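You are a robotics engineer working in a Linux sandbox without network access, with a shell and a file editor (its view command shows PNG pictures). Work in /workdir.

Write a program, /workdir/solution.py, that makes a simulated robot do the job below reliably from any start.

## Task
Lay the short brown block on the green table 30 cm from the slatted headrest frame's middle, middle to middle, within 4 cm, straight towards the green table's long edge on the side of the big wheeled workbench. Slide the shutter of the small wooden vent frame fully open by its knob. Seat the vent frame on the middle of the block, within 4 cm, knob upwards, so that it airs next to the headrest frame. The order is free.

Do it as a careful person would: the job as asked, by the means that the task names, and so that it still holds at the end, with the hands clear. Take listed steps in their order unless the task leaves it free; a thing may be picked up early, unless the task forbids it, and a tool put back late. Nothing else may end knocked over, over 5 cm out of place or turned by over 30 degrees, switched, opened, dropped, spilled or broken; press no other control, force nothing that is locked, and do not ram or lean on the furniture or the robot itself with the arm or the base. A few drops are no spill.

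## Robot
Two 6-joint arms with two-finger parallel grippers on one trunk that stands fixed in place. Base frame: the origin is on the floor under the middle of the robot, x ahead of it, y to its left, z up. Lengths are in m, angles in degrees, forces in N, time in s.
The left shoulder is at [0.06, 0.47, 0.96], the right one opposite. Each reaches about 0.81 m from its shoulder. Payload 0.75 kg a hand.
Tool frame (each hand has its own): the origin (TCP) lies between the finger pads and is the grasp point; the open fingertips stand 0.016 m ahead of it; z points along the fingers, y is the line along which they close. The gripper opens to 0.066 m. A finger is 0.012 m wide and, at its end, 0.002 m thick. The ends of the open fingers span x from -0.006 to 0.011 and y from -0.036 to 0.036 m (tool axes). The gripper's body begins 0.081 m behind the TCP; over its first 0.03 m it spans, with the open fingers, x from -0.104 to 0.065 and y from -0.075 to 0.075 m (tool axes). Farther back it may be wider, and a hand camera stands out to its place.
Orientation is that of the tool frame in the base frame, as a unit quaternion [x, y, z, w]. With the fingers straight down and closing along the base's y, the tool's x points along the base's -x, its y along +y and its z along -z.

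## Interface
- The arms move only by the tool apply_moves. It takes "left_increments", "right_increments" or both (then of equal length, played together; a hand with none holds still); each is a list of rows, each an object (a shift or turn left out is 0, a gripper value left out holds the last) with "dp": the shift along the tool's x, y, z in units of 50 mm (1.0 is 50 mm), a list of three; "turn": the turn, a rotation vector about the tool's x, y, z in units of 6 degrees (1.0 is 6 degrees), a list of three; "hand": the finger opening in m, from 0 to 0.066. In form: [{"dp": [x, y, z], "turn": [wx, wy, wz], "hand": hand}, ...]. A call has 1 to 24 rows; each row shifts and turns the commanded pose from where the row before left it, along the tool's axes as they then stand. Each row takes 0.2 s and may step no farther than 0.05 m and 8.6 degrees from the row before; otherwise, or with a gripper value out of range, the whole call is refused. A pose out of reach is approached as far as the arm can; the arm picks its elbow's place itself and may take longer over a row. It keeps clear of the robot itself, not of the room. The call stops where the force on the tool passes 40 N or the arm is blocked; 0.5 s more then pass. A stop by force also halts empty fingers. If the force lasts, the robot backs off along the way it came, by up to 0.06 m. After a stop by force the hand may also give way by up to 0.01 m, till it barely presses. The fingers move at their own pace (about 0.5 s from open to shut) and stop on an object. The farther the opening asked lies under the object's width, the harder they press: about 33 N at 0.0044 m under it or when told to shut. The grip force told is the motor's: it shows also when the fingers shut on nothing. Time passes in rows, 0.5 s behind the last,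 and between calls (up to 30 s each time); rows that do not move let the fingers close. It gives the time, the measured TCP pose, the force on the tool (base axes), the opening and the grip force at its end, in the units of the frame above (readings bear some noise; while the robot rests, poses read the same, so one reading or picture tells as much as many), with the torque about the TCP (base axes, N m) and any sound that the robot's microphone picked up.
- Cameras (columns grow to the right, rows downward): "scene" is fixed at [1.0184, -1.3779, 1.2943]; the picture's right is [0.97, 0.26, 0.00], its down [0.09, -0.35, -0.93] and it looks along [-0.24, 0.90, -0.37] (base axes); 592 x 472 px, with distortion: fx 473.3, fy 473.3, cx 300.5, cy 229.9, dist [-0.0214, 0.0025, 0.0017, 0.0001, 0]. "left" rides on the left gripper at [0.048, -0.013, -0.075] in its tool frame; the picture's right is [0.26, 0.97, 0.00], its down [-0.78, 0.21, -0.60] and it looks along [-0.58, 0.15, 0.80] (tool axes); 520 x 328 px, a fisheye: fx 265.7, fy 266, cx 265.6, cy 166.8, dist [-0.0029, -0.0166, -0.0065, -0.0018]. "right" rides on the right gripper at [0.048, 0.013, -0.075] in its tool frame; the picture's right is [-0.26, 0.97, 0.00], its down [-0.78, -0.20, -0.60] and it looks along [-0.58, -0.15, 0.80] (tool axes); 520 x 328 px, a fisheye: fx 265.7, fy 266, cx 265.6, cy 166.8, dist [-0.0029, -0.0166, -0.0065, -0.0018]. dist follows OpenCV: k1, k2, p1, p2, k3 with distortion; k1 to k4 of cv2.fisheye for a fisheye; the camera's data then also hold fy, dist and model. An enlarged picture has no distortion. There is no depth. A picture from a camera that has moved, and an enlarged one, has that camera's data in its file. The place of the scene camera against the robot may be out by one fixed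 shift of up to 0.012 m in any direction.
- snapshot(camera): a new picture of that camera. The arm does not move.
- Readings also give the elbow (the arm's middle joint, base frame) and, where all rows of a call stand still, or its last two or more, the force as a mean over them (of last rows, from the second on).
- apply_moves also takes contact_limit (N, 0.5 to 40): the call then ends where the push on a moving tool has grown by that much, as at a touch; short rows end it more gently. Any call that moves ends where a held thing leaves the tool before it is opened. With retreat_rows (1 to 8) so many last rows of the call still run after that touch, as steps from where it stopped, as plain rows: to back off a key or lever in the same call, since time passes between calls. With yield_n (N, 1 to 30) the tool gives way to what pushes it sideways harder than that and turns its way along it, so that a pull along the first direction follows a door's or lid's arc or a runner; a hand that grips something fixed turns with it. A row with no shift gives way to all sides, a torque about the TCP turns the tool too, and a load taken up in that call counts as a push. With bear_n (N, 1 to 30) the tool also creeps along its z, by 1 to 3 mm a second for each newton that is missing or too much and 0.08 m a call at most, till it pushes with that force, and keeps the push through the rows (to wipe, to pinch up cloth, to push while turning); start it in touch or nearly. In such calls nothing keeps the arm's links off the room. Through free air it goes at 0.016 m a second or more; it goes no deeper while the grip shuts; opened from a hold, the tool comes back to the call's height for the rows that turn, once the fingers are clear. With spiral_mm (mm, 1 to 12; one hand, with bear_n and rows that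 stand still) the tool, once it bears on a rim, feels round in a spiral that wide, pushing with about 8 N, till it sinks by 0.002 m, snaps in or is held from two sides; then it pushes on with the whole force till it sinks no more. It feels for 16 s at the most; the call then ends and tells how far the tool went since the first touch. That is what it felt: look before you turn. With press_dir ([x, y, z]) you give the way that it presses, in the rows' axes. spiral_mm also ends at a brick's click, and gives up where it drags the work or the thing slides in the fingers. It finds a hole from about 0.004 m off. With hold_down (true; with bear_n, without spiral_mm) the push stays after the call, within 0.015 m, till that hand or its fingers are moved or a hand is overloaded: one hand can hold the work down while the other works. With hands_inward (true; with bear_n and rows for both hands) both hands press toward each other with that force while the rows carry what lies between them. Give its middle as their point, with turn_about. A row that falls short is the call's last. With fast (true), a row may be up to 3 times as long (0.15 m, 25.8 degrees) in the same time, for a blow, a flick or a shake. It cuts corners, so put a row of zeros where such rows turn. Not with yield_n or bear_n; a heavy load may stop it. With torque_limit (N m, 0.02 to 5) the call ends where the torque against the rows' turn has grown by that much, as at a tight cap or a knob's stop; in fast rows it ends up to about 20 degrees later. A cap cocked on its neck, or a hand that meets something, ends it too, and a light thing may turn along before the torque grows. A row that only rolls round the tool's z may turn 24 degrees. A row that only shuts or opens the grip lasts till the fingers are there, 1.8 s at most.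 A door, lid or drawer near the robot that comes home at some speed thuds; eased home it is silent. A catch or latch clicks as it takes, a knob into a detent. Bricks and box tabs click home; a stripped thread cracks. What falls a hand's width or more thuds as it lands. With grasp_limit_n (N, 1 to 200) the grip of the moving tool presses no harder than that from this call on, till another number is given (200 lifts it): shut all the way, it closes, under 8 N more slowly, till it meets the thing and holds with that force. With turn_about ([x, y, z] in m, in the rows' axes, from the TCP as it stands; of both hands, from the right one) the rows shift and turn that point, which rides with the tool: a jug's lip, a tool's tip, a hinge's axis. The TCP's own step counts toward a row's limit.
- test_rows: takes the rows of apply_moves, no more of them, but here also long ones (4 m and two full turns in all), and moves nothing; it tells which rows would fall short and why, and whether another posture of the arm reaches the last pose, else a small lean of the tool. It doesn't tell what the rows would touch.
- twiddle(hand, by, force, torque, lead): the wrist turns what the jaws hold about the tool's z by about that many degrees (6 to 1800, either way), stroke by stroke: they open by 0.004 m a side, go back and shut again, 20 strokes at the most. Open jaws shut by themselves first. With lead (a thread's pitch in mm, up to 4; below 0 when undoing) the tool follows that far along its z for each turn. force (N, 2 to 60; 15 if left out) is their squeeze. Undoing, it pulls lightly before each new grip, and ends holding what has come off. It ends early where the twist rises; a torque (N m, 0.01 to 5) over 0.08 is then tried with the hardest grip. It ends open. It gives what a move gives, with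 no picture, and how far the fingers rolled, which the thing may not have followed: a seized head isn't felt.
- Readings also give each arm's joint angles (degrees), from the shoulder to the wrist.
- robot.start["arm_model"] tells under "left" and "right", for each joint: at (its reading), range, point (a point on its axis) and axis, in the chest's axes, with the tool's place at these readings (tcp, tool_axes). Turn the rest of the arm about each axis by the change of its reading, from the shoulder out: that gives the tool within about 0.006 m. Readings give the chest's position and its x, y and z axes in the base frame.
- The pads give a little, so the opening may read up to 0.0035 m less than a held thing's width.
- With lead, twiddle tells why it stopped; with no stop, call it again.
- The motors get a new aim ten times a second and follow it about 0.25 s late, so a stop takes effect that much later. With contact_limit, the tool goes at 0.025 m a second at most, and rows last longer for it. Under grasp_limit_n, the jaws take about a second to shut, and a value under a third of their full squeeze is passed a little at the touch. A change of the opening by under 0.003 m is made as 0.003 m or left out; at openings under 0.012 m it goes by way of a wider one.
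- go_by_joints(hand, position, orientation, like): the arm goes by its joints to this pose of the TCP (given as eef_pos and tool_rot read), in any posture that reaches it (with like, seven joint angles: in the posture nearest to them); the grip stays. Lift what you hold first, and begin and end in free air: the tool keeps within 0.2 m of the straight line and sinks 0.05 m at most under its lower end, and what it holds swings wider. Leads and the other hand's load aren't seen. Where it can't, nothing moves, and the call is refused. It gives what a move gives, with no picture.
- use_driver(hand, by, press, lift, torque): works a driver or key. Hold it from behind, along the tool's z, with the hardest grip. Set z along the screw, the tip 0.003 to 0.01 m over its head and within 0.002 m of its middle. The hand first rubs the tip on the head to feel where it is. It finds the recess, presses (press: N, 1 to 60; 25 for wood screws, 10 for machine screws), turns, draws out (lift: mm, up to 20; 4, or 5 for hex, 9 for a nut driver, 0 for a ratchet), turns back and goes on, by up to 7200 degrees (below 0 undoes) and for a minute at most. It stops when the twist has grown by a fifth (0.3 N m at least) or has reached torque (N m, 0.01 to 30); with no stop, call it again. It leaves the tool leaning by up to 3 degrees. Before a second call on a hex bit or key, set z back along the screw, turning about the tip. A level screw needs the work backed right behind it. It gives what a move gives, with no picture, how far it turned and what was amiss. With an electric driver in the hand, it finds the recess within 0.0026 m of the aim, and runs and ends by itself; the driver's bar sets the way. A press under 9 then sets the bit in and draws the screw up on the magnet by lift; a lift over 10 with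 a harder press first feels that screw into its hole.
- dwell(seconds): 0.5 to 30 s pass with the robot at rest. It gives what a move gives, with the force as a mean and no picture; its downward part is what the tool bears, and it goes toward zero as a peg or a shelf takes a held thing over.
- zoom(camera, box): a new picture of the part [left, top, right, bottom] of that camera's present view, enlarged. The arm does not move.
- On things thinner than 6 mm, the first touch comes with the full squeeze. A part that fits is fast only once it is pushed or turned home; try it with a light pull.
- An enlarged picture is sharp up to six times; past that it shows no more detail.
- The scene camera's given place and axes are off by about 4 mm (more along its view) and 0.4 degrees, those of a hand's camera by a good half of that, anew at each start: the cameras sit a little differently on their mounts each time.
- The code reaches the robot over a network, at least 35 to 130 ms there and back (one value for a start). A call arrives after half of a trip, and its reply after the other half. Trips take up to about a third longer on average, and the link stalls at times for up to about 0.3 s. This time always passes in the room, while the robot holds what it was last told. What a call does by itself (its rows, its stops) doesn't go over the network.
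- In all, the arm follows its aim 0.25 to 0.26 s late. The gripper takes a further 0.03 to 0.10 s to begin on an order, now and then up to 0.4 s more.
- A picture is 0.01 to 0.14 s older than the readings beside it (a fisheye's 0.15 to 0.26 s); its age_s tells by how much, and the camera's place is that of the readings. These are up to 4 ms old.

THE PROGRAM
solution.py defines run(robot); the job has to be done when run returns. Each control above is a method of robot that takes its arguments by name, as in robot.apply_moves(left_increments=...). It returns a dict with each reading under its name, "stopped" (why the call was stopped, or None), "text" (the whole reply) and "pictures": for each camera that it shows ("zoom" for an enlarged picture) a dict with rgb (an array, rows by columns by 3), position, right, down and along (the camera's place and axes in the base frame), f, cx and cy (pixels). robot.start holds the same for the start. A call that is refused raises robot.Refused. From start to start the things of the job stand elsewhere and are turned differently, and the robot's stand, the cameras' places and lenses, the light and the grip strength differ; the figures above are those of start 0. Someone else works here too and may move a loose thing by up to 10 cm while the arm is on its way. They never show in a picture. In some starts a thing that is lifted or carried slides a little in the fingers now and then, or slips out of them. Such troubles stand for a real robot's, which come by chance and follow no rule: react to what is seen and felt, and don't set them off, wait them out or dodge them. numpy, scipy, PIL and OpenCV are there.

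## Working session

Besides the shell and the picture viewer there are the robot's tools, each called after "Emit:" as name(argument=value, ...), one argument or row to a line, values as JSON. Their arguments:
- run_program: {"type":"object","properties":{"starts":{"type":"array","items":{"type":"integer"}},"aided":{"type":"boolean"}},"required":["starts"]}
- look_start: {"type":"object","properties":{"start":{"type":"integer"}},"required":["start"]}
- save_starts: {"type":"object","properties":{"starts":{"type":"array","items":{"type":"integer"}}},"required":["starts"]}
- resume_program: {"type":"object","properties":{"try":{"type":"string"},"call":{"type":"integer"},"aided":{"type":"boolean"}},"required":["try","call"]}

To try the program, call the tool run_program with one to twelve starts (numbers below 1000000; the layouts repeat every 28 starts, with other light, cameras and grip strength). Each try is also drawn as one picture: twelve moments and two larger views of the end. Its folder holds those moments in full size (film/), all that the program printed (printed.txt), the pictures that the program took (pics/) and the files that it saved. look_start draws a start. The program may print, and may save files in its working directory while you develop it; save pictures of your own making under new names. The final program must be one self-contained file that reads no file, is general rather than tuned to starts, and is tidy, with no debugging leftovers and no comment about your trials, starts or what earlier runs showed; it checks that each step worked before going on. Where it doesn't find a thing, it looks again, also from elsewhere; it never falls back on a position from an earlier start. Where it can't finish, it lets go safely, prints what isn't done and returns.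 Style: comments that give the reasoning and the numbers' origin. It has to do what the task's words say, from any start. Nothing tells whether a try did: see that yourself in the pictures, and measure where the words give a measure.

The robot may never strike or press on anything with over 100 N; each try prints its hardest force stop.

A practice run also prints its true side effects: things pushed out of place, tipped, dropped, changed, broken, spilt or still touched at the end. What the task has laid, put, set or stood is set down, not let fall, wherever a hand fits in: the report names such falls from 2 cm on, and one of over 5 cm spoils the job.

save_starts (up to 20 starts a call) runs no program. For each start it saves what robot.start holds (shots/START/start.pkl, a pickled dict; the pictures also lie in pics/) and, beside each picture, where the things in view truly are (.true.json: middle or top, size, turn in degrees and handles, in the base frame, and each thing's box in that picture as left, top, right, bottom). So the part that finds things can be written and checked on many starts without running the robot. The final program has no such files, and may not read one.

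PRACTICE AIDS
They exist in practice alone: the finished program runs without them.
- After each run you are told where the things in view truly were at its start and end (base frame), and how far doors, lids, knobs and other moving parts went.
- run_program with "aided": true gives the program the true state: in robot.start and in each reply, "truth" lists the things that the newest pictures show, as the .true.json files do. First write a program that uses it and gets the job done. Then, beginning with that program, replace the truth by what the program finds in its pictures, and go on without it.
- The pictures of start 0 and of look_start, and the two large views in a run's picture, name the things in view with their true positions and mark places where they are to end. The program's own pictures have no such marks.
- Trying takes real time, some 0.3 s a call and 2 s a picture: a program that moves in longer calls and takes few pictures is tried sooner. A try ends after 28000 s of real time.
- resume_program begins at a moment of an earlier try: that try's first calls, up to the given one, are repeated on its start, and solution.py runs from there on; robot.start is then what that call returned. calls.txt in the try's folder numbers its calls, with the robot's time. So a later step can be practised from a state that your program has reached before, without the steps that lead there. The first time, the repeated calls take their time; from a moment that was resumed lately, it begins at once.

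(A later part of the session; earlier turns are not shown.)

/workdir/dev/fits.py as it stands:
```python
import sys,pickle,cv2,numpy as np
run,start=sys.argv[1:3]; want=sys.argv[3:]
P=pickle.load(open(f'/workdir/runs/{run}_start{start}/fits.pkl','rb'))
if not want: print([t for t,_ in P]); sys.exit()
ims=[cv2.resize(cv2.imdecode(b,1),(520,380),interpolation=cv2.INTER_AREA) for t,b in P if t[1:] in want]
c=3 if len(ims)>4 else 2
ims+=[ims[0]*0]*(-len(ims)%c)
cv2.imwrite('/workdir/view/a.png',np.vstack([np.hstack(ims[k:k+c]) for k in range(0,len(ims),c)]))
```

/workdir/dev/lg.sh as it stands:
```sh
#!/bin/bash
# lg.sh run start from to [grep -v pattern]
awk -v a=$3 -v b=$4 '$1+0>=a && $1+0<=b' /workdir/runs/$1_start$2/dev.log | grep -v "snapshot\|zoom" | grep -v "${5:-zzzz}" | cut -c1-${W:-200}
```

Emit:
run_program(
  starts=[19,2,20,21,1,3],
  aided=true,
)

```text
start 19: the program ran to its end; ended at 192 s after 169 calls; force stops 0; side effects: none; picture: runs/013_start19/film.png
truly, at the start (base frame, m): seasoned sample middle [0.395, -0.491, 0.712], turned 139.0 degrees; green steel table top [0.495, -0.742, 0.7], turned 135.0 degrees; second vent shutter middle [0.42, -0.137, 0.719], slid to 0.0 (shut 0.0, open 0.115); sliding vent middle [0.367, -0.162, 0.714], turned -155.0 degrees
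truly, at the end (base frame, m): seasoned sample middle [0.247, -0.521, 0.712], turned 154.0 degrees; green steel table top [0.495, -0.742, 0.7], turned 135.0 degrees; second vent shutter middle [0.214, -0.519, 0.744], slid to 0.115 (shut 0.0, open 0.115); sliding vent middle [0.27, -0.513, 0.739], turned -175.0 degrees
truly, parts that move: second vent shutter slides from 0 (shut) to 115 (open) mm: 0 at the start, 0 to 115 on the way, 115 at the end
goal [ 0.2394 -0.5333  0.7   ] table -45.3 boards -42.0
28 Carrying the block with the right hand.
61 Opening the shutter with the right hand.
96 Carrying the vent with the right hand.
113 Trouble: the vent slipped out of the fingers.
120 Opening the shutter with the right hand.
152 Carrying the vent with the right hand.
190 The job is done.
calls 169 cpu 18

start 2: the program ran to its end; ended at 438 s after 258 calls; force stops 0; side effects: none; picture: runs/013_start2/film.png
truly, at the start (base frame, m): seasoned sample middle [0.622, 0.141, 0.712], turned -104.0 degrees; green steel table top [0.775, 0.424, 0.7], turned -90.0 degrees; second vent shutter middle [0.316, 0.008, 0.719], slid to 0.0 (shut 0.0, open 0.115); sliding vent middle [0.316, -0.05, 0.714], turned -90.0 degrees
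truly, at the end (base frame, m): seasoned sample middle [0.555, 0.039, 0.712], turned -64.0 degrees; green steel table top [0.775, 0.424, 0.7], turned -90.0 degrees; second vent shutter middle [0.32, -0.115, 0.719], slid to 0.1148 (shut 0.0, open 0.115); sliding vent middle [0.321, -0.058, 0.714], turned -91.0 degrees
truly, parts that move: second vent shutter slides from 0 (shut) to 115 (open) mm: 0 at the start, 0 to 115 on the way, 114.8 at the end
goal [0.5601 0.0388 0.7   ] table 90.2 boards 89.5
27 Dragging the block with the left hand.
56 Carrying the block with the left hand.
93 Opening the shutter with the right hand.
130 Carrying the vent with the left hand.
138 Trouble: the vent is not where it was seen.
149 Carrying the vent with the left hand.
158 Trouble: the vent is not where it was seen.
169 Carrying the vent with the left hand.
178 Trouble: the vent is not where it was seen.
190 Carrying the vent with the left hand.
199 Trouble: the vent is not where it was seen.
211 Carrying the vent with the left hand.
219 Trouble: the vent is not where it was seen.
231 Carrying the vent with the left hand.
240 Trouble: the vent is not where it was seen.
252 Carrying the vent with the left hand.
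260 Trouble: the vent is not where it was seen.
273 Carrying the vent with the left hand.
281 Trouble: the vent is not where it was seen.
294 Carrying the vent with the left hand.
303 Trouble: the vent is not where it was seen.
315 Carrying the vent with the left hand.
324 Trouble: the vent is not where it was seen.
336 Carrying the vent with the left hand.
344 Trouble: the vent is not where it was seen.
356 Carrying the vent with the left hand.
365 Trouble: the vent is not where it was seen.
377 Carrying the vent with the left hand.
385 Trouble: the vent is not where it was seen.
397 Carrying the vent with the left hand.
406 Trouble: the vent is not where it was seen.
418 Carrying the vent with the left hand.
426 Trouble: the vent is not where it was seen.
438 Not done: seat the vent.
calls 258 cpu 54

start 20: the program ran to its end; ended at 139 s after 108 calls; force stops 0; side effects: none; picture: runs/013_start20/film.png
truly, at the start (base frame, m): seasoned sample middle [0.587, 0.147, 0.712], turned -93.0 degrees; green steel table top [0.874, -0.225, 0.7], turned 180.0 degrees; second vent shutter middle [0.458, 0.238, 0.719], slid to 0.0 (shut 0.0, open 0.115); sliding vent middle [0.4, 0.238, 0.714], turned 180.0 degrees; cabin headrest middle [0.555, -0.277, 0.722], turned 180.0 degrees
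truly, at the end (base frame, m): seasoned sample middle [0.561, 0.031, 0.712], turned -93.0 degrees; green steel table top [0.874, -0.225, 0.7], turned 180.0 degrees; second vent shutter middle [0.566, 0.077, 0.744], slid to 0.115 (shut 0.0, open 0.115); sliding vent middle [0.579, 0.022, 0.739], turned 103.0 degrees
truly, parts that move: second vent shutter slides from 0 (shut) to 115 (open) mm: 0 at the start, 0 to 115 on the way, 115 at the end
goal [0.5593 0.0202 0.7   ] table 0.1 boards 1.5
25 Dragging the block with the left hand.
53 Opening the shutter with the left hand.
88 Carrying the vent with the left hand.
139 The job is done.
calls 108 cpu 16

start 21: the program ran to its end; ended at 165 s after 134 calls; force stops 0; side effects: none; picture: runs/013_start21/film.png
truly, at the start (base frame, m): seasoned sample middle [0.61, -0.066, 0.712], turned 128.0 degrees; second vent shutter middle [0.508, 0.223, 0.719], slid to 0.0 (shut 0.0, open 0.115); sliding vent middle [0.45, 0.223, 0.714], turned -180.0 degrees; cabin headrest middle [0.514, -0.277, 0.722], turned -180.0 degrees
truly, at the end (base frame, m): seasoned sample middle [0.52, 0.021, 0.712], turned 146.0 degrees; green steel table top [0.924, -0.225, 0.7], turned -180.0 degrees; second vent shutter middle [0.484, 0.049, 0.744], slid to 0.115 (shut 0.0, open 0.115); sliding vent middle [0.531, 0.017, 0.739], turned 147.0 degrees
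truly, parts that move: second vent shutter slides from 0 (shut) to 115 (open) mm: 0 at the start, 0 to 115 on the way, 115 at the end
goal [0.5066 0.0215 0.7   ] table -0.0 boards 0.5
23 Dragging the block with the right hand.
54 Carrying the block with the left hand.
89 Opening the shutter with the left hand.
124 Carrying the vent with the left hand.
165 The job is done.
calls 134 cpu 14

start 1: the program ran to its end; ended at 173 s after 138 calls; force stops 0; side effects: none; picture: runs/013_start1/film.png
truly, at the start (base frame, m): seasoned sample middle [0.593, -0.101, 0.712], turned 117.0 degrees; green steel table top [0.874, -0.225, 0.7], turned 180.0 degrees; second vent shutter middle [0.467, 0.104, 0.719], slid to 0.0 (shut 0.0, open 0.115); sliding vent middle [0.41, 0.114, 0.714], turned 170.0 degrees; cabin headrest middle [0.487, -0.427, 0.722], turned 180.0 degrees
truly, at the end (base frame, m): seasoned sample middle [0.493, -0.119, 0.712], turned 147.0 degrees; green steel table top [0.874, -0.225, 0.7], turned 180.0 degrees; second vent shutter middle [0.464, -0.079, 0.744], slid to 0.115 (shut 0.0, open 0.115); sliding vent middle [0.502, -0.121, 0.739], turned 132.0 degrees
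truly, parts that move: second vent shutter slides from 0 (shut) to 115 (open) mm: 0 at the start, 0 to 115 on the way, 115 at the end
goal [ 0.4883 -0.1303  0.7   ] table 0.5 boards 1.0
23 Dragging the block with the right hand.
52 Carrying the block with the right hand.
90 Opening the shutter with the left hand.
128 Carrying the vent with the right hand.
172 The job is done.
calls 138 cpu 19

start 3: the program ran to its end; ended at 167 s after 137 calls; force stops 0; side effects: none; picture: runs/013_start3/film.png
truly, at the start (base frame, m): seasoned sample middle [0.627, -0.177, 0.712], turned -45.0 degrees; green steel table top [0.874, -0.225, 0.7], turned 180.0 degrees; second vent shutter middle [0.407, 0.102, 0.719], slid to 0.0 (shut 0.0, open 0.115); sliding vent middle [0.385, 0.048, 0.714], turned -112.0 degrees; cabin headrest middle [0.488, -0.516, 0.722], turned 180.0 degrees
truly, at the end (base frame, m): seasoned sample middle [0.498, -0.204, 0.712], turned -75.0 degrees; green steel table top [0.874, -0.225, 0.7], turned 180.0 degrees; second vent shutter middle [0.518, -0.253, 0.744], slid to 0.115 (shut 0.0, open 0.115); sliding vent middle [0.503, -0.198, 0.739], turned -75.0 degrees
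truly, parts that move: second vent shutter slides from 0 (shut) to 115 (open) mm: 0 at the start, 0 to 115 on the way, 115 at the end
goal [ 0.4885 -0.2056  0.7   ] table 0.4 boards 0.5
24 Dragging the block with the right hand.
52 Carrying the block with the right hand.
89 Opening the shutter with the left hand.
123 Carrying the vent with the right hand.
167 The job is done.
calls 137 cpu 17
```

```bash
cd /workdir && W=190 dev/lg.sh 013 2 130 139; python3 dev/fits.py 013 2 | tr -d "'" | cut -c1-400; echo; W=190 dev/lg.sh 013 19 106 121 "  near"
```

```text
 130.0    #94 r 21 rows [0.3502, -0.4707, 1.1808] F [1.7, 0.5, -8.5] gap 0.066  
 130.0   near headrest [0.8599 0.0399 0.7027] yaw 90.2 tilt 0.1 slide 0.0000 sup 0.96 shown 0.96
 130.0 scene_fit headrest headrest [0.8599 0.0399 0.7027] yaw 90.2 tilt 0.1 slide 0.0000 sup 0.96 shown 0.96 TRUE [0.851, 0.043, 0.722] yaw -90.0 tilt 0 
 130.0   near vent [ 0.324  -0.0643  0.6988] yaw -90.4 tilt 0.1 slide 0.1142 sup 0.99 shown 0.88
 130.0 scene_fit vent vent [ 0.324  -0.0643  0.6988] yaw -90.4 tilt 0.1 slide 0.1142 sup 0.99 shown 0.88 TRUE [0.321, -0.058, 0.714] yaw -91.0 tilt 0 0.1148
 130.0   near block [0.5637 0.0346 0.7016] yaw 115.6 tilt 0.1 slide 0.0000 sup 1.00 shown 1.00
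 130.0 scene_fit block block [0.5637 0.0346 0.7016] yaw 115.6 tilt 0.1 slide 0.0000 sup 1.00 shown 1.00 TRUE [0.555, 0.039, 0.712] yaw -64.0 tilt 0 
 130.0 PRINT Carrying the vent with the left hand.
 130.0 PLAN l tilt 36 at [57.  0. 44.] yaw 0 via 0 dyaw 41 to [0.561  0.0378 0.725 ] q [[-62.0, 56.0, 69.0, -39.0, 25.0, 57.0], [-40.0, 67.0, 41.0, -10.0, 34.0, 13.0]]
 136.9    #98 l 24 rows [0.3358, -0.0937, 0.8884] F [-10.4, 17.6, 1.9] gap 0.066  
 138.1    #99 l 3 rows [0.3003, -0.1243, 0.8545] F [-9.8, 18.2, 3.4] gap 0.066  
 138.1   near vent [ 0.3305 -0.0605  0.6976] yaw -90.4 tilt 0.2 slide 0.1141 sup 1.00 shown 0.21
 138.1 meet False bias [0.  0.4 0.2 0.9 2.3 1.9] offset [13.5 -9.6  4.6] tool in thing [ 62.1 -14.5 148.7] TRUE [0.321, -0.058, 0.714] yaw -91.0 tilt 0 0.1148
 138.1 PRINT Trouble: the vent is not where it was seen.
[#11, #14, #16, #17, #18, #20, #22, #24, #26, #37, #38, #39, #41, #43, #45, #47, #68, #69, #70, #72, #74, #76, #78, #95, #96, #97, #100, #105, #106, #107, #110, #116, #117, #118, #121, #127, #128, #129, #132, #138, #139, #140, #143, #149, #150, #151, #154, #160, #161, #162, #165, #171, #172, #173, #176, #182, #183, #184, #187, #193, #194, #195, #198, #204, #205, #206, #209, #215, #216, #217, #220,

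 106.7    #89 r 6 rows [0.3128, -0.1964, 0.7435] F [-9.2, -9.5, 6.6] gap 0.05  
 108.1    #90 r 3 rows [0.3131, -0.1961, 0.7434] F [-7.4, -8.9, 6.7] gap 0.021  
 109.3    #91 r 3 rows [0.3095, -0.1992, 0.7504] F [10.1, 9.2, -12.7] gap 0.021  
 109.3 held  [-66.3  -0.4  17.4] -> vent [ 0.343  -0.1913  0.7054] yaw -152.7 tilt 1.8 slide 0.1133 sup 0.97 shown 0.99 TRUE [0.357, -0.173, 0.719] yaw -153.0 tilt 2 0.1146
 110.3    #93 r 2 rows [0.311, -0.1967, 0.758] F [11.0, 8.9, -11.4] gap 0.021  
 110.3 settle True err [-0.2  0.1 -0.3] [-0.1  0.3 -0.1] q [44. 39. 96.  8. 68. 13.]
 112.8    #95 r 9 rows [0.2948, -0.2517, 0.7614] F [3.0, 1.2, -0.4] gap 0.0 stopped in row 7 (right hand): the held thing left the tool; the commanded pose is now the measured one ['stopped 
 112.8 PRINT Trouble: the vent slipped out of the fingers.
 113.8    #96 r 2 rows [0.2947, -0.2517, 0.7614] F [2.7, 2.1, 0.3] gap 0.0  
 115.3    #97 r 5 rows [0.2925, -0.253, 0.7918] F [-1.7, -0.7, -10.3] gap 0.0  
 116.9    #98 r 5 rows [0.2943, -0.252, 0.8619] F [-0.8, -0.5, -10.2] gap 0.0  
 119.5    #99 r 10 rows [0.3498, -0.4712, 1.1792] F [2.7, 1.6, -8.4] gap 0.0655  
 119.5 scene_fit headrest headrest [ 0.0275 -0.742   0.7034] yaw 134.7 tilt 0.3 slide 0.0000 sup 0.92 shown 0.43 TRUE [0.038, -0.727, 0.722] yaw 135.0 tilt 0 
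 119.5 scene_fit vent vent [ 0.3379 -0.223   0.6994] yaw -151.2 tilt 0.2 slide 0.1073 sup 0.98 shown 0.88 TRUE [0.352, -0.205, 0.714] yaw -151.0 tilt 0 0.1069
 119.5 scene_fit block block [ 0.2422 -0.5307  0.7033] yaw 155.0 tilt 0.2 slide 0.0000 sup 1.00 shown 0.86 TRUE [0.247, -0.521, 0.712] yaw 154.0 tilt 0 
 119.5 PRINT Opening the shutter with the right hand.
 119.5 PLAN r tilt 0 at [47.  0. 41.] yaw 180 via 0 dyaw 0 to [ 0.3179 -0.234   0.7   ] q [[43.0, 28.0, 121.0, 1.0, 32.0, 15.0], [44.0, 25.0, 126.0, 1.0, 30.0, 16.0]]
```

```bash
cd /workdir; wc -l parts/*.py; cat dev/r1.txt | tail -90; ls runs | tail -20
```

```text
    8 parts/00_head.py
  187 parts/10_geometry.py
  263 parts/20_vision.py
   31 parts/25_scene.py
  186 parts/30_arm.py
  175 parts/35_plan.py
  209 parts/40_sight.py
  332 parts/50_job.py
 1391 total
22/block/0.578,-0.262,134 1.3s rel 0 [] 
     carry block r tilt 12 x -2 yaw 180 via 0 dyaw 30 d 0.10 q2 [58. 41.]
     open vent l tilt 22 x -59 yaw 150 via 0 dyaw 0 d 0.13 q2 [54. 50.]
     carry vent r tilt 12 x 55 yaw 180 via 0 dyaw -38 d 0.33 q2 [52. 29.]
3/block/0.598,-0.255,-55 1.2s rel 0 [] 
     carry block r tilt -12 x -4 yaw 180 via 0 dyaw -15 d 0.12 q2 [64. 51.]
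     open vent l tilt 12 x -55 yaw 0 via 0 dyaw 0 d 0.13 q2 [46. 56.]
     carry vent r tilt 12 x 55 yaw 180 via 0 dyaw 42 d 0.28 q2 [50. 42.]
21/block/0.553,0.013,136 0.9s rel 0 [] 
     carry block l tilt 30 x 17 yaw 180 via 0 dyaw 15 d 0.04 q2 [63. 57.]
     open vent l tilt 0 x -61 yaw 180 via 0 dyaw 0 d 0.13 q2 [49. 34.]
     carry vent l tilt 12 x 55 yaw 180 via 0 dyaw -29 d 0.21 q2 [32. 52.]
11/block/0.541,-0.051,-8 1.2s rel -30 [] 
     carry block r tilt 30 x -17 yaw -0 via 0 dyaw 0 d 0.09 q2 [66. 50.]
     open vent l tilt 0 x -61 yaw 180 via 0 dyaw 0 d 0.13 q2 [49. 34.]
     carry vent l tilt 30 x 57 yaw 180 via 0 dyaw -30 d 0.29 q2 [31. 59.]
13/vent/0.315,0.125,152 1.9s rel 15 [] 
     carry block r tilt 22 x 1 yaw 0 via 0 dyaw 30 d 0.10 q2 [58. 47.]
     open vent l tilt -12 x -61 yaw -150 via 0 dyaw 0 d 0.13 q2 [49. 33.]
     carry vent l tilt 0 x 55 yaw -150 via 0 dyaw 30 d 0.14 q2 [31. 53.]
     carry vent r tilt 12 x 56 yaw -150 via 0 dyaw -67 d 0.22 q2 [50. 44.]
12/headrest/0.564,-0.456,167 2.3s rel 0 [] 
     carry block r tilt 36 x -0 yaw 180 via 0 dyaw 0 d 0.06 q2 [65. 56.]
     open vent l tilt 0 x -61 yaw 180 via 0 dyaw 0 d 0.13 q2 [47. 31.]
     carry vent l tilt 0 x 54 yaw 180 via 0 dyaw 30 d 0.15 q2 [32. 53.]
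     carry vent r tilt 12 x 55 yaw 180 via 0 dyaw -15 d 0.25 q2 [52. 48.]
15/block/0.511,0.080,126 3.9s rel 0 [] 
     carry block l tilt 22 x -1 yaw 180 via 0 dyaw -30 d 0.11 q2 [55. 46.]
     carry block r tilt 30 x -17 yaw -0 via 0 dyaw -30 d 0.23 q2 [62. 60.]
     open vent r tilt 0 x -55 yaw 30 via 0 dyaw 0 d 0.13 q2 [40. 40.]
     carry vent r tilt 12 x 56 yaw 150 via 0 dyaw -77 d 0.26 q2 [38. 54.]
14/block/0.486,-0.087,-6 2.0s rel -15 [] 
     carry block r tilt 22 x 1 yaw -0 via 0 dyaw 30 d 0.03 q2 [56. 54.]
     open vent l tilt 12 x -60 yaw 180 via 0 dyaw 0 d 0.13 q2 [55. 44.]
     carry vent l tilt 12 x 59 yaw 30 via 0 dyaw 30 d 0.08 q2 [48. 55.]
     carry vent r tilt 30 x 57 yaw 180 via 0 dyaw -44 d 0.20 q2 [59. 41.]
4/block/0.631,-0.051,-174 4.7s rel -30 [] 
     DRAG block r tilt 35 x 42 yaw -148 via 0 dyaw 0 d 0.11 q2 [62. 48.]
     carry block r tilt 22 x -1 yaw 180 via 0 dyaw 15 d 0.11 q2 [58. 54.]
     open vent l tilt 0 x -60 yaw 180 via 0 dyaw 0 d 0.13 q2 [46. 33.]
     carry vent l tilt 22 x 56 yaw 180 via 0 dyaw -9 d 0.24 q2 [30. 58.]
18/headrest/0.432,-0.286,167 3.4s rel -15 [] 
     DRAG block r tilt 33 x 41 yaw 122 via 0 dyaw 0 d 0.08 q2 [60. 50.]
     carry block r tilt 22 x -1 yaw 180 via 0 dyaw -45 d 0.11 q2 [64. 57.]
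     open vent l tilt 0 x -60 yaw 180 via 0 dyaw 0 d 0.13 q2 [42. 29.]
     carry vent l tilt -24 x 54 yaw -150 via 0 dyaw 35 d 0.21 q2 [37. 55.]
1/vent/0.458,0.136,157 4.5s rel 0 [] 
     DRAG block r tilt 30 x -0 yaw -82 via 0 dyaw 0 d 0.10 q2 [58. 46.]
     carry block r tilt 0 x -3 yaw 180 via 0 dyaw 30 d 0.05 q2 [57. 58.]
     open vent l tilt 12 x -60 yaw 180 via 0 dyaw 0 d 0.13 q2 [54. 35.]
     carry vent l tilt 0 x 54 yaw 180 via 0 dyaw 30 d 0.07 q2 [42. 48.]
     carry vent r tilt 22 x 56 yaw -150 via 0 dyaw -40 d 0.21 q2 [57. 43.]
13/block/0.588,-0.222,63 1.3s rel 0 [] 
     carry block r tilt 22 x 1 yaw -0 via 0 dyaw 30 d 0.13 q2 [56. 46.]
     open vent l tilt 12 x -60 yaw 180 via 0 dyaw 0 d 0.13 q2 [50. 33.]
     carry vent r tilt 30 x 58 yaw -90 via 0 dyaw -57 d 0.29 q2 [59. 40.]
3/block/0.625,-0.268,-56 3.7s rel 0 [] 
     DRAG block r tilt 24 x 0 yaw 76 via 0 dyaw 0 d 0.05 q2 [52. 47.]
     carry block r tilt -12 x -4 yaw 180 via 0 dyaw -15 d 0.12 q2 [58. 52.]
     open vent l tilt 12 x -55 yaw 0 via 0 dyaw 0 d 0.13 q2 [46. 56.]
     carry vent r tilt 12 x 55 yaw 180 via 0 dyaw 41 d 0.28 q2 [50. 42.]
20/headrest/0.557,-0.217,180 15.1s rel 0 [] 
     DRAG block l tilt 26 x 0 yaw 61 via 0 dyaw 0 d 0.05 q2 [54. 53.]
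     DRAG block l tilt 25 x 1 yaw 66 via 0 dyaw 0 d 0.04 q2 [53. 58.]
     DRAG block l tilt 30 x -0 yaw 65 via 0 dyaw 0 d 0.15 q2 [58. 58.]
     carry block l tilt 30 x -35 yaw -0 via 0 dyaw 90 d 0.04 q2 [66. 57.]
     open vent l tilt 0 x -60 yaw 180 via 0 dyaw 0 d 0.13 q2 [41. 29.]
     carry vent l tilt 12 x 55 yaw 180 via 0 dyaw -3 d 0.22 q2 [27. 55.]
10/vent/0.379,0.076,171 3.7s rel 0 [] 
     DRAG block r tilt 34 x -0 yaw -90 via 0 dyaw 0 d 0.15 q2 [61. 45.]
     carry block r tilt 12 x -2 yaw 180 via 0 dyaw 60 d 0.07 q2 [57. 60.]
     open vent l tilt 12 x -60 yaw 180 via 0 dyaw 0 d 0.13 q2 [51. 37.]
     carry vent r tilt 22 x 56 yaw -150 via 0 dyaw 6 d 0.21 q2 [60. 41.]
11/vent/0.462,0.137,172 1.5s rel -30 [] 
     carry block r tilt 30 x 1 yaw -0 via 0 dyaw 15 d 0.08 q2 [61. 49.]
     open vent l tilt 12 x -60 yaw 180 via 0 dyaw 0 d 0.13 q2 [54. 37.]
     carry vent l tilt 30 x 57 yaw 180 via 0 dyaw -17 d 0.25 q2 [37. 64.]
19/block/0.337,-0.486,135 0.9s rel 0 [] 
     carry block r tilt -24 x -4 yaw 180 via 0 dyaw 15 d 0.09 q2 [34. 30.]
     open vent r tilt 0 x -61 yaw 180 via 0 dyaw 0 d 0.13 q2 [46. 30.]
     carry vent r tilt -24 x 54 yaw -150 via 0 dyaw -55 d 0.37 q2 [44. 15.]
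13/vent/0.455,0.108,160 2.1s rel -15 [] 
     carry block r tilt 22 x 1 yaw 0 via 0 dyaw 30 d 0.10 q2 [58. 47.]
     open vent l tilt 12 x -60 yaw 180 via 0 dyaw 0 d 0.13 q2 [57. 38.]
     carry vent l tilt 0 x 54 yaw 180 via 0 dyaw 30 d 0.12 q2 [45. 55.]
     carry vent r tilt 12 x 55 yaw 180 via 0 dyaw 75 d 0.21 q2 [51. 35.]
16/block/0.576,-0.227,137 1.2s rel 0 [] 
     carry block r tilt 12 x -2 yaw 180 via 0 dyaw 15 d 0.06 q2 [60. 51.]
     open vent l tilt 12 x -60 yaw 180 via 0 dyaw 0 d 0.13 q2 [56. 37.]
     carry vent r tilt 30 x 58 yaw -60 via 0 dyaw 2 d 0.30 q2 [61. 40.]
008_start0
008_start5
009_start0
009_start13
009_start20
009_start4
009_start5
009_start8
010_start0
011_start19
012_start0
012_start19
012_start2
012_start5
013_start1
013_start19
013_start2
013_start20
013_start21
013_start3
```

```bash
cd /workdir; cat parts/00_head.py parts/10_geometry.py parts/20_vision.py
```

```text
"""Lay the block 30 cm beside the headrest, open the vent and seat it on the block."""
from collections import namedtuple
from functools import partial
from itertools import islice, product

import cv2
import numpy as np
from scipy.spatial.transform import Rotation

# ---------------------------------------------------------------- geometry

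TABLE_Z = 0.70      # height of the table's top
UP = np.array([0.0, 0.0, 1.0])


def unit(v):
    return v / np.linalg.norm(v, axis=-1, keepdims=True)


def wrap(angle, period=360.0):
    return (angle + period / 2) % period - period / 2


def heading(yaw):
    """The level unit vector at this many degrees from the base's x."""
    return np.array([np.cos(np.radians(yaw)), np.sin(np.radians(yaw)), 0.0])


def bearing(v):
    return np.degrees(np.arctan2(v[..., 1], v[..., 0]))


def turn(axes, angles):
    return Rotation.from_euler(axes, angles, degrees=True).as_matrix()


def turn_vector(rot):
    """A rotation matrix as a rotation vector in degrees."""
    return Rotation.from_matrix(rot).as_rotvec(degrees=True)


def turn_by(vector):
    return Rotation.from_rotvec(vector, degrees=True).as_matrix()


class Pose:
    """A place and a rotation, or an array of them. a * b chains them and
    a(points) maps points."""

    def __init__(self, pos=(0, 0, 0), rot=np.eye(3)):
        self.pos, self.rot = np.array(pos, float), np.array(rot, float)

    def __getitem__(self, index):
        return Pose(self.pos[index], self.rot[index])

    def __mul__(self, other):
        return Pose(self(other.pos), self.rot @ other.rot)

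    def __call__(self, points):
        return np.einsum("...ij,...j->...i", self.rot, points) + self.pos

    def inverse(self):
        back = np.swapaxes(self.rot, -1, -2)
        return Pose(-Pose(rot=back)(self.pos), back)

    def shifted(self, by):
        return Pose(self.pos + by, self.rot)

    def toward(self, other, share):
        return Pose(self.pos + share * (other.pos - self.pos),
                    turn_by(share * turn_vector(other.rot @ self.rot.T)) @ self.rot)

    def error_to(self, other):
        """The shift and the turn (degrees) that lead to the other pose, in base axes."""
        return np.concatenate([other.pos - self.pos, turn_vector(other.rot @ self.rot.T)])

    @property
    def yaw(self):
        return bearing(self.rot[..., 0])

    @property
    def tilt(self):
        return np.degrees(np.arccos(np.clip(self.rot[2, 2], -1, 1)))


def stacked(poses):
    return Pose([pose.pos for pose in poses], [pose.rot for pose in poses])


def steps_between(a, b, shift, angle):
    """Evenly spaced poses after a, up to b, at most `shift` m and `angle` degrees apart."""
    count = int(np.ceil(max(np.linalg.norm(b.pos - a.pos) / shift,
                            np.linalg.norm(turn_vector(a.rot.T @ b.rot)) / angle, 1)))
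    return [a.toward(b, (k + 1) / count) for k in range(count)]


def along(route, shift, angle):
    """A route's poses, with steps between them."""
    return route[:1] + [pose for a, b in zip(route, route[1:]) for pose in steps_between(a, b, shift, angle)]


def lying(xy, yaw, z=TABLE_Z):
    return Pose([xy[0], xy[1], z], turn("z", yaw))


def apart(a, b):
    """The level distance between two points."""
    return float(np.hypot(a[0] - b[0], a[1] - b[1]))


# -------------------------------------------------------------- the things
# Each thing is a set of boxes in its own frame, whose origin is the middle of
# its underside and whose x is its long axis. Sizes are those of the workpieces.

WOOD, WHITE, GROUND = 0, 1, 2
SIZE = {"block": (0.20, 0.06, 0.025), "vent": (0.26, 0.12, 0.028),
        "headrest": (0.30, 0.20, 0.044)}
BLOCK_TOP = TABLE_Z + SIZE["block"][2]
TRAVEL = 0.115          # the shutter slides this far along the vent's x
SHUTTER_TOP = 0.022
KNOB_HEIGHT = 0.026
KNOB_WIDTH = 0.022
SHUTTER_BOX = 0         # the shutter's number among the vent's boxes


def knob_x(slide):
    return slide - TRAVEL / 2


def boxes_of(name, slide=0.0):
    """Rows of (x0, x1, y0, y1, z0, z1, material, rounding of the edges)."""
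    if name == "block":
        rows = [(-0.1, 0.1, -0.03, 0.03, 0, 0.025, WOOD, 0.002)]
    elif name == "headrest":
        rows = [(-0.15, -0.12, -0.1, 0.1, 0, 0.044, WOOD, 0.003),
                (0.12, 0.15, -0.1, 0.1, 0, 0.044, WOOD, 0.003),
                (-0.12, 0.12, -0.1, 0.1, 0.004, 0.040, WOOD, 0.003)]
    elif name == "boards":      # all three, from the middle of their ends; see find_boards
        rows = [(0, 0.94, -0.21, 0.21, 0, 0.03, WHITE, 0)]
    elif name == "chest":       # the robot's bar and the arms' feet, from the base frame's origin
        rows = [(-0.18, 0.18, -0.61, 0.61, 0.78, 0.84, GROUND, 0),
                (-0.01, 0.13, 0.40, 0.54, 0.84, 1.02, GROUND, 0),
                (-0.01, 0.13, -0.54, -0.40, 0.84, 1.02, GROUND, 0)]
    else:
        k = knob_x(slide)
        rows = [(k - 0.06, k + 0.06, -0.0425, 0.0425, 0.012, SHUTTER_TOP, WOOD, 0.002),
                (-0.13, 0.13, 0.044, 0.06, 0.012, 0.028, WOOD, 0.002),      # rails
                (-0.13, 0.13, -0.06, -0.044, 0.012, 0.028, WOOD, 0.002),
                (-0.13, 0.13, 0.04, 0.06, 0, 0.012, WHITE, 0.002),          # frame
                (-0.13, 0.13, -0.06, -0.04, 0, 0.012, WHITE, 0.002),
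                (-0.13, -0.11, -0.06, 0.06, 0, 0.012, WHITE, 0.002),
                (0.0, 0.13, -0.06, 0.06, 0, 0.012, WHITE, 0.002),           # closed half
                (k - 0.01, k + 0.01, -0.01, 0.01, SHUTTER_TOP, SHUTTER_TOP + KNOB_HEIGHT, WOOD, 0.01)]
    return np.array(rows, float)


def first_hit(boxes, origin, directions):
    """The number of the box that each ray meets first, -1 for none."""
    d = np.where(np.abs(directions) < 1e-9, 1e-9, directions)[..., None, :]
    t0, t1 = (boxes[:, 0:6:2] - origin) / d, (boxes[:, 1:6:2] - origin) / d
    near, far = np.minimum(t0, t1).max(-1), np.maximum(t0, t1).min(-1)
    near[(near > far) | (far < 0)] = np.inf
    return np.where(np.isfinite(near.min(-1)), near.argmin(-1), -1)


def material_of(boxes, hit):
    return np.where(hit < 0, GROUND, boxes[hit, 6]).astype(int)


class Thing:
    """A thing as it was seen: its pose, the shutter's slide, the share of its
    outline that the picture bore out, and the share that was in view."""

    def __init__(self, name, pose, slide=0.0, support=0.0, shown=0.0):
        self.name, self.pose, self.slide = name, pose, slide
        self.support, self.shown = support, shown

    def at(self, pose):
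        return Thing(self.name, pose, self.slide, self.support, self.shown)

    @property
    def boxes(self):
        return boxes_of(self.name, self.slide)

    @property
    def quality(self):
        """From 0.75 up the picture bears it out; false fits stay under 0.65.
        A glimpse counts for less."""
        return self.support * min(1.0, self.shown / 0.55)

    def corners(self):
        x, y, z = SIZE[self.name]
        return self.pose([(a * x / 2, b * y / 2, c * z)
                          for c in (0, 1) for a, b in ((-1, -1), (1, -1), (1, 1), (-1, 1))])


# ---------------------------------------------------------------- pictures

def chroma(rgb):
    """log(R/G) and log(G/B): they tell the materials apart in light and shade."""
    level = np.log(rgb + 4.0)
    return np.stack([level[..., 0] - level[..., 1], level[..., 1] - level[..., 2]], -1)


# Chroma of wood, white paint and the green top against neutral grey.
CHROMA = np.array([[0.19, 0.14], [0.0, 0.0], [0.0, 0.20]])


class View:
    """A picture and its camera. `camera` replaces the camera's given pose."""

    def __init__(self, picture, camera=None):
        axes = np.array([picture["right"], picture["down"], picture["along"]], float).T
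        self.camera = camera or Pose(picture["position"], Rotation.from_matrix(axes).as_matrix())
        self.focal = np.array([picture["f"], picture.get("fy", picture["f"])], float)
        self.centre = np.array([picture["cx"], picture["cy"]], float)
        self.model, self.dist = picture.get("model"), picture.get("dist")
        self.rgb = cv2.GaussianBlur(np.asarray(picture["rgb"], np.float32), (0, 0), 0.7)
        self.size = np.array(self.rgb.shape[1::-1])
        # The robot is dark grey; wood is coloured even in the shade.
        soft = cv2.GaussianBlur(self.rgb, (0, 0), 1.0)
        bright = soft.max(-1)
        grey = soft[..., 0] - soft[..., 2] < 0.22 * bright + 5
        dark = ((bright < 0.42 * np.percentile(bright, 75)) & grey).astype(np.uint8)
        self.robot = cv2.morphologyEx(dark, cv2.MORPH_OPEN, np.ones((7, 7), np.uint8))
        self.clear = 1.0 - cv2.dilate(self.robot, np.ones((5, 5), np.uint8)).astype(np.float32)

    def project(self, points):
        q = self.camera.inverse()(points)
        if self.model == "fisheye":
            r = np.maximum(np.hypot(q[..., 0], q[..., 1]), 1e-9)
            t = np.arctan2(r, q[..., 2])
            scale = t * np.polyval([*self.dist[3::-1], 1.0], t * t) / r
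            xy, valid = q[..., :2] * scale[..., None], t < 1.3
        else:
            xy = q[..., :2] / np.maximum(q[..., 2:], 1e-6)
            r2 = (xy ** 2).sum(-1)
            valid = (q[..., 2] > 0) & (r2 < 4)
            if self.dist is not None and len(self.dist) == 5:
                k1, k2, p1, p2, k3 = self.dist
                x, y, gain = xy[..., 0], xy[..., 1], np.polyval([k3, k2, k1, 1.0], r2)
                xy = np.stack([x * gain + 2 * p1 * x * y + p2 * (r2 + 2 * x * x),
                               y * gain + 2 * p2 * x * y + p1 * (r2 + 2 * y * y)], -1)
        return np.where(valid[..., None], xy * self.focal + self.centre, -1e4)

    def sample(self, pixels):
        """The colours at a grid of pixels, and whether the view there is clear."""
        grid = pixels.astype(np.float32)
        return (cv2.remap(self.rgb, grid, None, cv2.INTER_LINEAR),
                cv2.remap(self.clear, grid, None, cv2.INTER_LINEAR) > 0.99)

    def plan(self, middle, reach, z, step):
        """The level square round `middle` at height z, as seen from above:
        its points, colours and clear places."""
        ticks = np.arange(-round(reach / step), round(reach / step) + 1) * step
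        x, y = np.meshgrid(middle[0] + ticks, middle[1] + ticks, indexing="ij")
        points = np.stack([x, y, np.full_like(x, z)], -1)
        return (points, *self.sample(self.project(points)))


def woodiness(rgb, bias=0.0):
    """+1 on wood, -1 elsewhere. The measure reads 0.1 and more on the wood, 0 on
    white and less on the top, its tan stains included; `bias` is a colour cast."""
    ab = chroma(rgb)
    return np.tanh((ab[..., 0] - 0.5 * ab[..., 1] - 0.045 - bias) / 0.03)


def covered(others, eye, points):
    """Whether the rays from `eye` through the points meet any of the other things."""
    hit = np.zeros(points.shape[:-1], bool)
    for other in others:
        local = other.pose.inverse()
        hit |= first_hit(other.boxes, local(eye), local(points) - local(eye)) >= 0
    return hit


def rough_matches(view, guess, reach, yaws, slides, others=()):
    """Slide a thing's pattern of wood over a plan view, up to `reach` from the guess.
    Yields the thing at the places that match, best first. What is hidden, or
    belongs to the things `others`, counts neither way."""
    name, middle, eye = guess.name, guess.pose.pos, view.camera.pos
    step, top = 0.004, middle[2] + SIZE[name][2]
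    half = round((np.hypot(*SIZE[name][:2]) / 2 + 0.07) / step) * step  # with room for the flanks
    points, rgb, clear = view.plan(middle, reach + half, top, step)
    clear &= ~covered(others, eye, points)
    maps = [(woodiness(rgb, bias) * clear).astype(np.float32) for bias in (-0.025, 0.0, 0.025)]
    stencil = view.plan(middle, half, top, step)[0]
    kinds, scores = [(yaw, slide) for yaw in yaws for slide in slides], []
    for yaw, slide in kinds:
        local, boxes = lying(middle, yaw, middle[2]).inverse(), boxes_of(name, slide)
        material = material_of(boxes, first_hit(boxes, local(eye), local(stencil) - local(eye)))
        wood = material == WOOD
        rim = (cv2.dilate((material != GROUND).astype(np.uint8), np.ones((9, 9))) > 0) & ~wood
        pattern = (wood / (2 * wood.sum() + 1) - rim / (2 * rim.sum() + 1)).astype(np.float32)
        scores.append(np.max([cv2.matchTemplate(m, pattern, cv2.TM_CCORR) for m in maps], 0))
    score, kind = np.max(scores, 0), np.argmax(scores, 0)
    places = points[len(stencil) // 2:, len(stencil) // 2:][:len(score), :len(score)]
    while score.max() > 0.2:        # a perfect match scores 1, a plain surface 0
        best = np.unravel_index(score.argmax(), score.shape)
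        yaw, slide = kinds[kind[best]]
        yield Thing(name, lying(places[best], yaw, middle[2]), slide, score[best])
        score[np.linalg.norm(places - places[best], axis=-1) < 0.1] = 0


def outline(thing, eye, spacing=0.004):
    """Points, in the thing's frame, at which one material ends against another
    as seen from `eye`. With them: the outward normals, the edges' directions,
    the materials inside and outside, and whether they ride on the shutter."""
    boxes, eye = thing.boxes, thing.pose.inverse()(eye)
    parts = []
    for number, box in enumerate(boxes):
        low, high, rounding = box[0:6:2], box[1:6:2], box[7]
        if rounding > 0.005:        # the knob is round and only hides things
            continue
        for along in range(3):
            a, b = (along + 1) % 3, (along + 2) % 3
            for sign_a, sign_b in ((-1, -1), (-1, 1), (1, -1), (1, 1)):
                corner, outward = np.zeros(3), np.zeros(3)
                corner[a], corner[b] = (low, high)[sign_a > 0][a], (low, high)[sign_b > 0][b]
                outward[a], outward[b] = sign_a, sign_b
                facing = (eye - corner) * outward > 0
                if facing[a] == facing[b]:
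                    continue
                count = max(int((high[along] - low[along]) / spacing), 1)
                points = np.tile(corner - rounding * outward, (count, 1))
                points[:, along] = np.linspace(low[along], high[along], count + 2)[1:-1]
                tangent = np.tile(np.eye(3)[along], (count, 1))
                normal = unit(np.cross(tangent, points - eye))
                normal *= np.sign(normal @ outward)[:, None]
                parts.append((points + rounding * normal, normal, tangent, np.full(count, number)))
    points, normal, tangent, number = (np.concatenate(column) for column in zip(*parts))
    inner = first_hit(boxes, eye, points - 0.002 * normal - eye)
    outside = material_of(boxes, first_hit(boxes, eye, points + 0.002 * normal - eye))
    inside = material_of(boxes, inner)
    keep = (inner == number) & (inside != outside) & ~((inside == WHITE) & (outside == WOOD))
    rides = (number == SHUTTER_BOX) & (thing.name == "vent")
    return [column[keep] for column in (points, normal, tangent, inside, outside, rides)]


def profiles(view, points, normal, tangent, reach):
    """The colours across edges, `reach` pixels either way. Returns the edges'
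    pixels, their normals in the picture, the colours and the clear places."""
    pixel = view.project(points)
    along = unit(view.project(points + 1e-4 * tangent) - pixel + 1e-9)
    across = np.stack([-along[:, 1], along[:, 0]], -1)
    across *= np.sign(((view.project(points + 1e-4 * normal) - pixel) * across).sum(-1))[:, None]
    line = pixel[:, None] + np.arange(-reach, reach + 1)[:, None] * across[:, None]
    strips = [view.sample(line + k * along[:, None]) for k in (-1.5, 0, 1.5)]
    return pixel, across, np.mean([s[0] for s in strips], 0), np.all([s[1] for s in strips], 0)


def peak(values):
    """The place of each row's greatest value, between the samples, from the row's middle."""
    rows, best = np.arange(len(values)), values[:, 1:-1].argmax(1) + 1
    before, at, after = (values[rows, best + k] for k in (-1, 0, 1))
    fine = np.clip(0.5 * (before - after) / np.minimum(before - 2 * at + after, -1e-9), -0.5, 0.5)
    return best + fine - values.shape[1] // 2, best


def find_edges(view, points, normal, tangent, inside, outside, reach):
    """Seek each outline point's edge along its normal. Returns the pixels, the
    normals, the edges' offsets, their strength (0 to 1) and which are in view."""
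    pixel, across, rgb, clear = profiles(view, points, normal, tangent, reach + 4)
    change = CHROMA[outside] - CHROMA[inside]
    level = (chroma(rgb) * change[:, None]).sum(-1) / (change ** 2).sum(-1)[:, None]
    n = 2 * reach + 1
    window = [slice(k, k + n) for k in range(9)]
    step = (sum(level[:, w] for w in window[6:]) - sum(level[:, w] for w in window[:3])) / 3
    free = np.all([clear[:, w] for w in window], 0)
    strength = np.clip(step / 0.6, 0, 1) * free
    # Chroma tells which edge is meant; the sharper change of colour tells where it is.
    sharp = np.linalg.norm(rgb[:, window[5]] - rgb[:, window[3]], axis=-1) / 60
    slope = np.clip(level[:, window[5]] - level[:, window[3]], 0, None) / 0.4
    nearness = np.exp(-0.5 * (np.arange(-reach, reach + 1) / reach) ** 2)
    offset, best = peak(strength * (0.5 + np.tanh(sharp) + np.tanh(slope)) * nearness)
    return pixel, across, offset, strength[np.arange(len(best)), best], free[:, reach]


def solve_offsets(pixels_at, pixel, across, offset, weight, prior, spread, tolerance):
    """The change of parameters that moves the points onto their edges: robust
    least squares, with each parameter held to `prior` by its `spread`."""
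    steps = np.diag(spread * 1e-3)
    jacobian = np.stack([((pixels_at(s) - pixel) * across).sum(-1) * 1e3 for s in steps], -1)
    jacobian[np.abs(jacobian).max(1) > 1e5] = 0     # points that leave the lens's field
    change = np.zeros(len(spread))
    for scale in tolerance * np.array([4, 2, 1, 1, 1]):
        w = weight / (1 + ((offset - jacobian @ change) / scale) ** 2) ** 2
        # Neighbouring points err alike: together they count like points 3 px uncertain.
        w = w / max(3.0, tolerance) ** 2
        change = np.linalg.solve(jacobian.T @ (w[:, None] * jacobian) + np.eye(len(spread)),
                                 jacobian.T @ (w * offset) + prior / spread)
    return change * spread


def fit(view, start, pivot, lean, rise, others=()):
    """Fit a thing's outline to the picture's edges, beginning at `start`.
    It may shift and turn freely on its plane, seem to lean about `pivot` by
    some `lean` degrees, and lie higher or lower by some `rise`."""
    spread = np.array([0.03, 0.03, rise, lean, lean, 10.0, 0.02])

    def placed(p):
        level = Pose(start.pose.pos + p[:3], turn("z", p[5]) @ start.pose.rot)
        rot = turn_by([p[3], p[4], 0])
        return Thing(start.name, Pose(pivot - rot @ pivot, rot) * level,
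                     float(np.clip(start.slide + p[6], -0.005, TRAVEL + 0.005)))

    params, thing = np.zeros(7), placed(np.zeros(7))
    scale = view.focal[0] / np.linalg.norm(start.pose.pos - view.camera.pos)
    for reach in (0.014, 0.008, 0.004, 0.003, 0.002):
        points, normal, tangent, inside, outside, rides = outline(thing, view.camera.pos)
        rot, span = thing.pose.rot, int(np.clip(reach * scale, 3, 40))
        pixel, across, offset, strength, shown = find_edges(
            view, thing.pose(points), normal @ rot.T, tangent @ rot.T, inside, outside, span)
        shown &= ~covered(others, view.camera.pos, thing.pose(points + 0.002 * normal))
        weight = shown * np.where(strength > 0.4, strength, 0) * np.where(inside == WHITE, 0.4, 1)
        params = params + solve_offsets(
            lambda d: view.project(placed(params + d).pose(points + np.outer(rides, [d[6], 0, 0]))),
            pixel, across, offset, weight, -params, spread, max(span / 5, 1.0))
        thing = placed(params)
    borne = shown & (strength > 0.4) & (np.abs(offset) < max(1.5, 0.0012 * scale))
    thing.support, thing.shown = borne.sum() / max(shown.sum(), 1), shown.mean()
    return thing



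def finger_outline(gap):
    """Points on the fingertips' outline in the tool frame, with outward normals
    and directions: each tip's end and the two long edges that meet it."""
    near, far = np.array([0.0089, 0.0003, 0.0164]), np.array([-0.0008, 0.0, 0.0155])
    inner, outer = np.array([-0.355, 0.096, -1.0]), np.array([0.185, 0.484, -1.0])
    share = np.linspace(0.15, 0.85, 8)[:, None]
    points = np.vstack([near + share * (far - near), far + 0.035 * share * inner,
                        near + 0.035 * share * outer]) + [0, gap / 2, 0]
    normal = np.repeat([[0.0, -1, 0], [0, -1, 0], [1, 0, 0]], len(share), 0)
    tangent = unit(np.repeat([far - near, inner, outer], len(share), 0))
    return [np.vstack([column, column * [1, -1, 1]]) for column in (points, normal, tangent)]


def fit_mount(picture, tool, gap):
    """The pose of a hand's camera in its tool frame. The given one is out by some
    2.5 mm, too much for a grasp with 3 mm to spare, so it is fitted to the fingers."""
    view, (points, normal, tangent) = View(picture), finger_outline(gap)
    given, spread = tool.inverse() * view.camera, np.array([0.0025] * 3 + [0.25] * 3)

    def mounted(p):
        view.camera = Pose(given.pos + p[:3], turn_by(p[3:]) @ given.rot)
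        return view

    params = np.zeros(6)
    for reach in (24, 16, 10, 6, 4, 3, 3):
        pixel, across, rgb, _ = profiles(mounted(params), points, normal, tangent, reach + 2)
        level = np.log(rgb.max(-1) + 30)
        step = (level[:, 3:-1] - level[:, 1:-3]) * (rgb.max(-1)[:, :-4] < 80)
        offset, best = peak(step)
        weight = 9.0 * (step[np.arange(len(best)), best] > 0.15)    # these edges are good to 1 px
        params = params + solve_offsets(lambda d: mounted(params + d).project(points), pixel,
                                        across, offset, weight, -params, spread, max(reach / 4, 0.7))
    return mounted(params).camera
```

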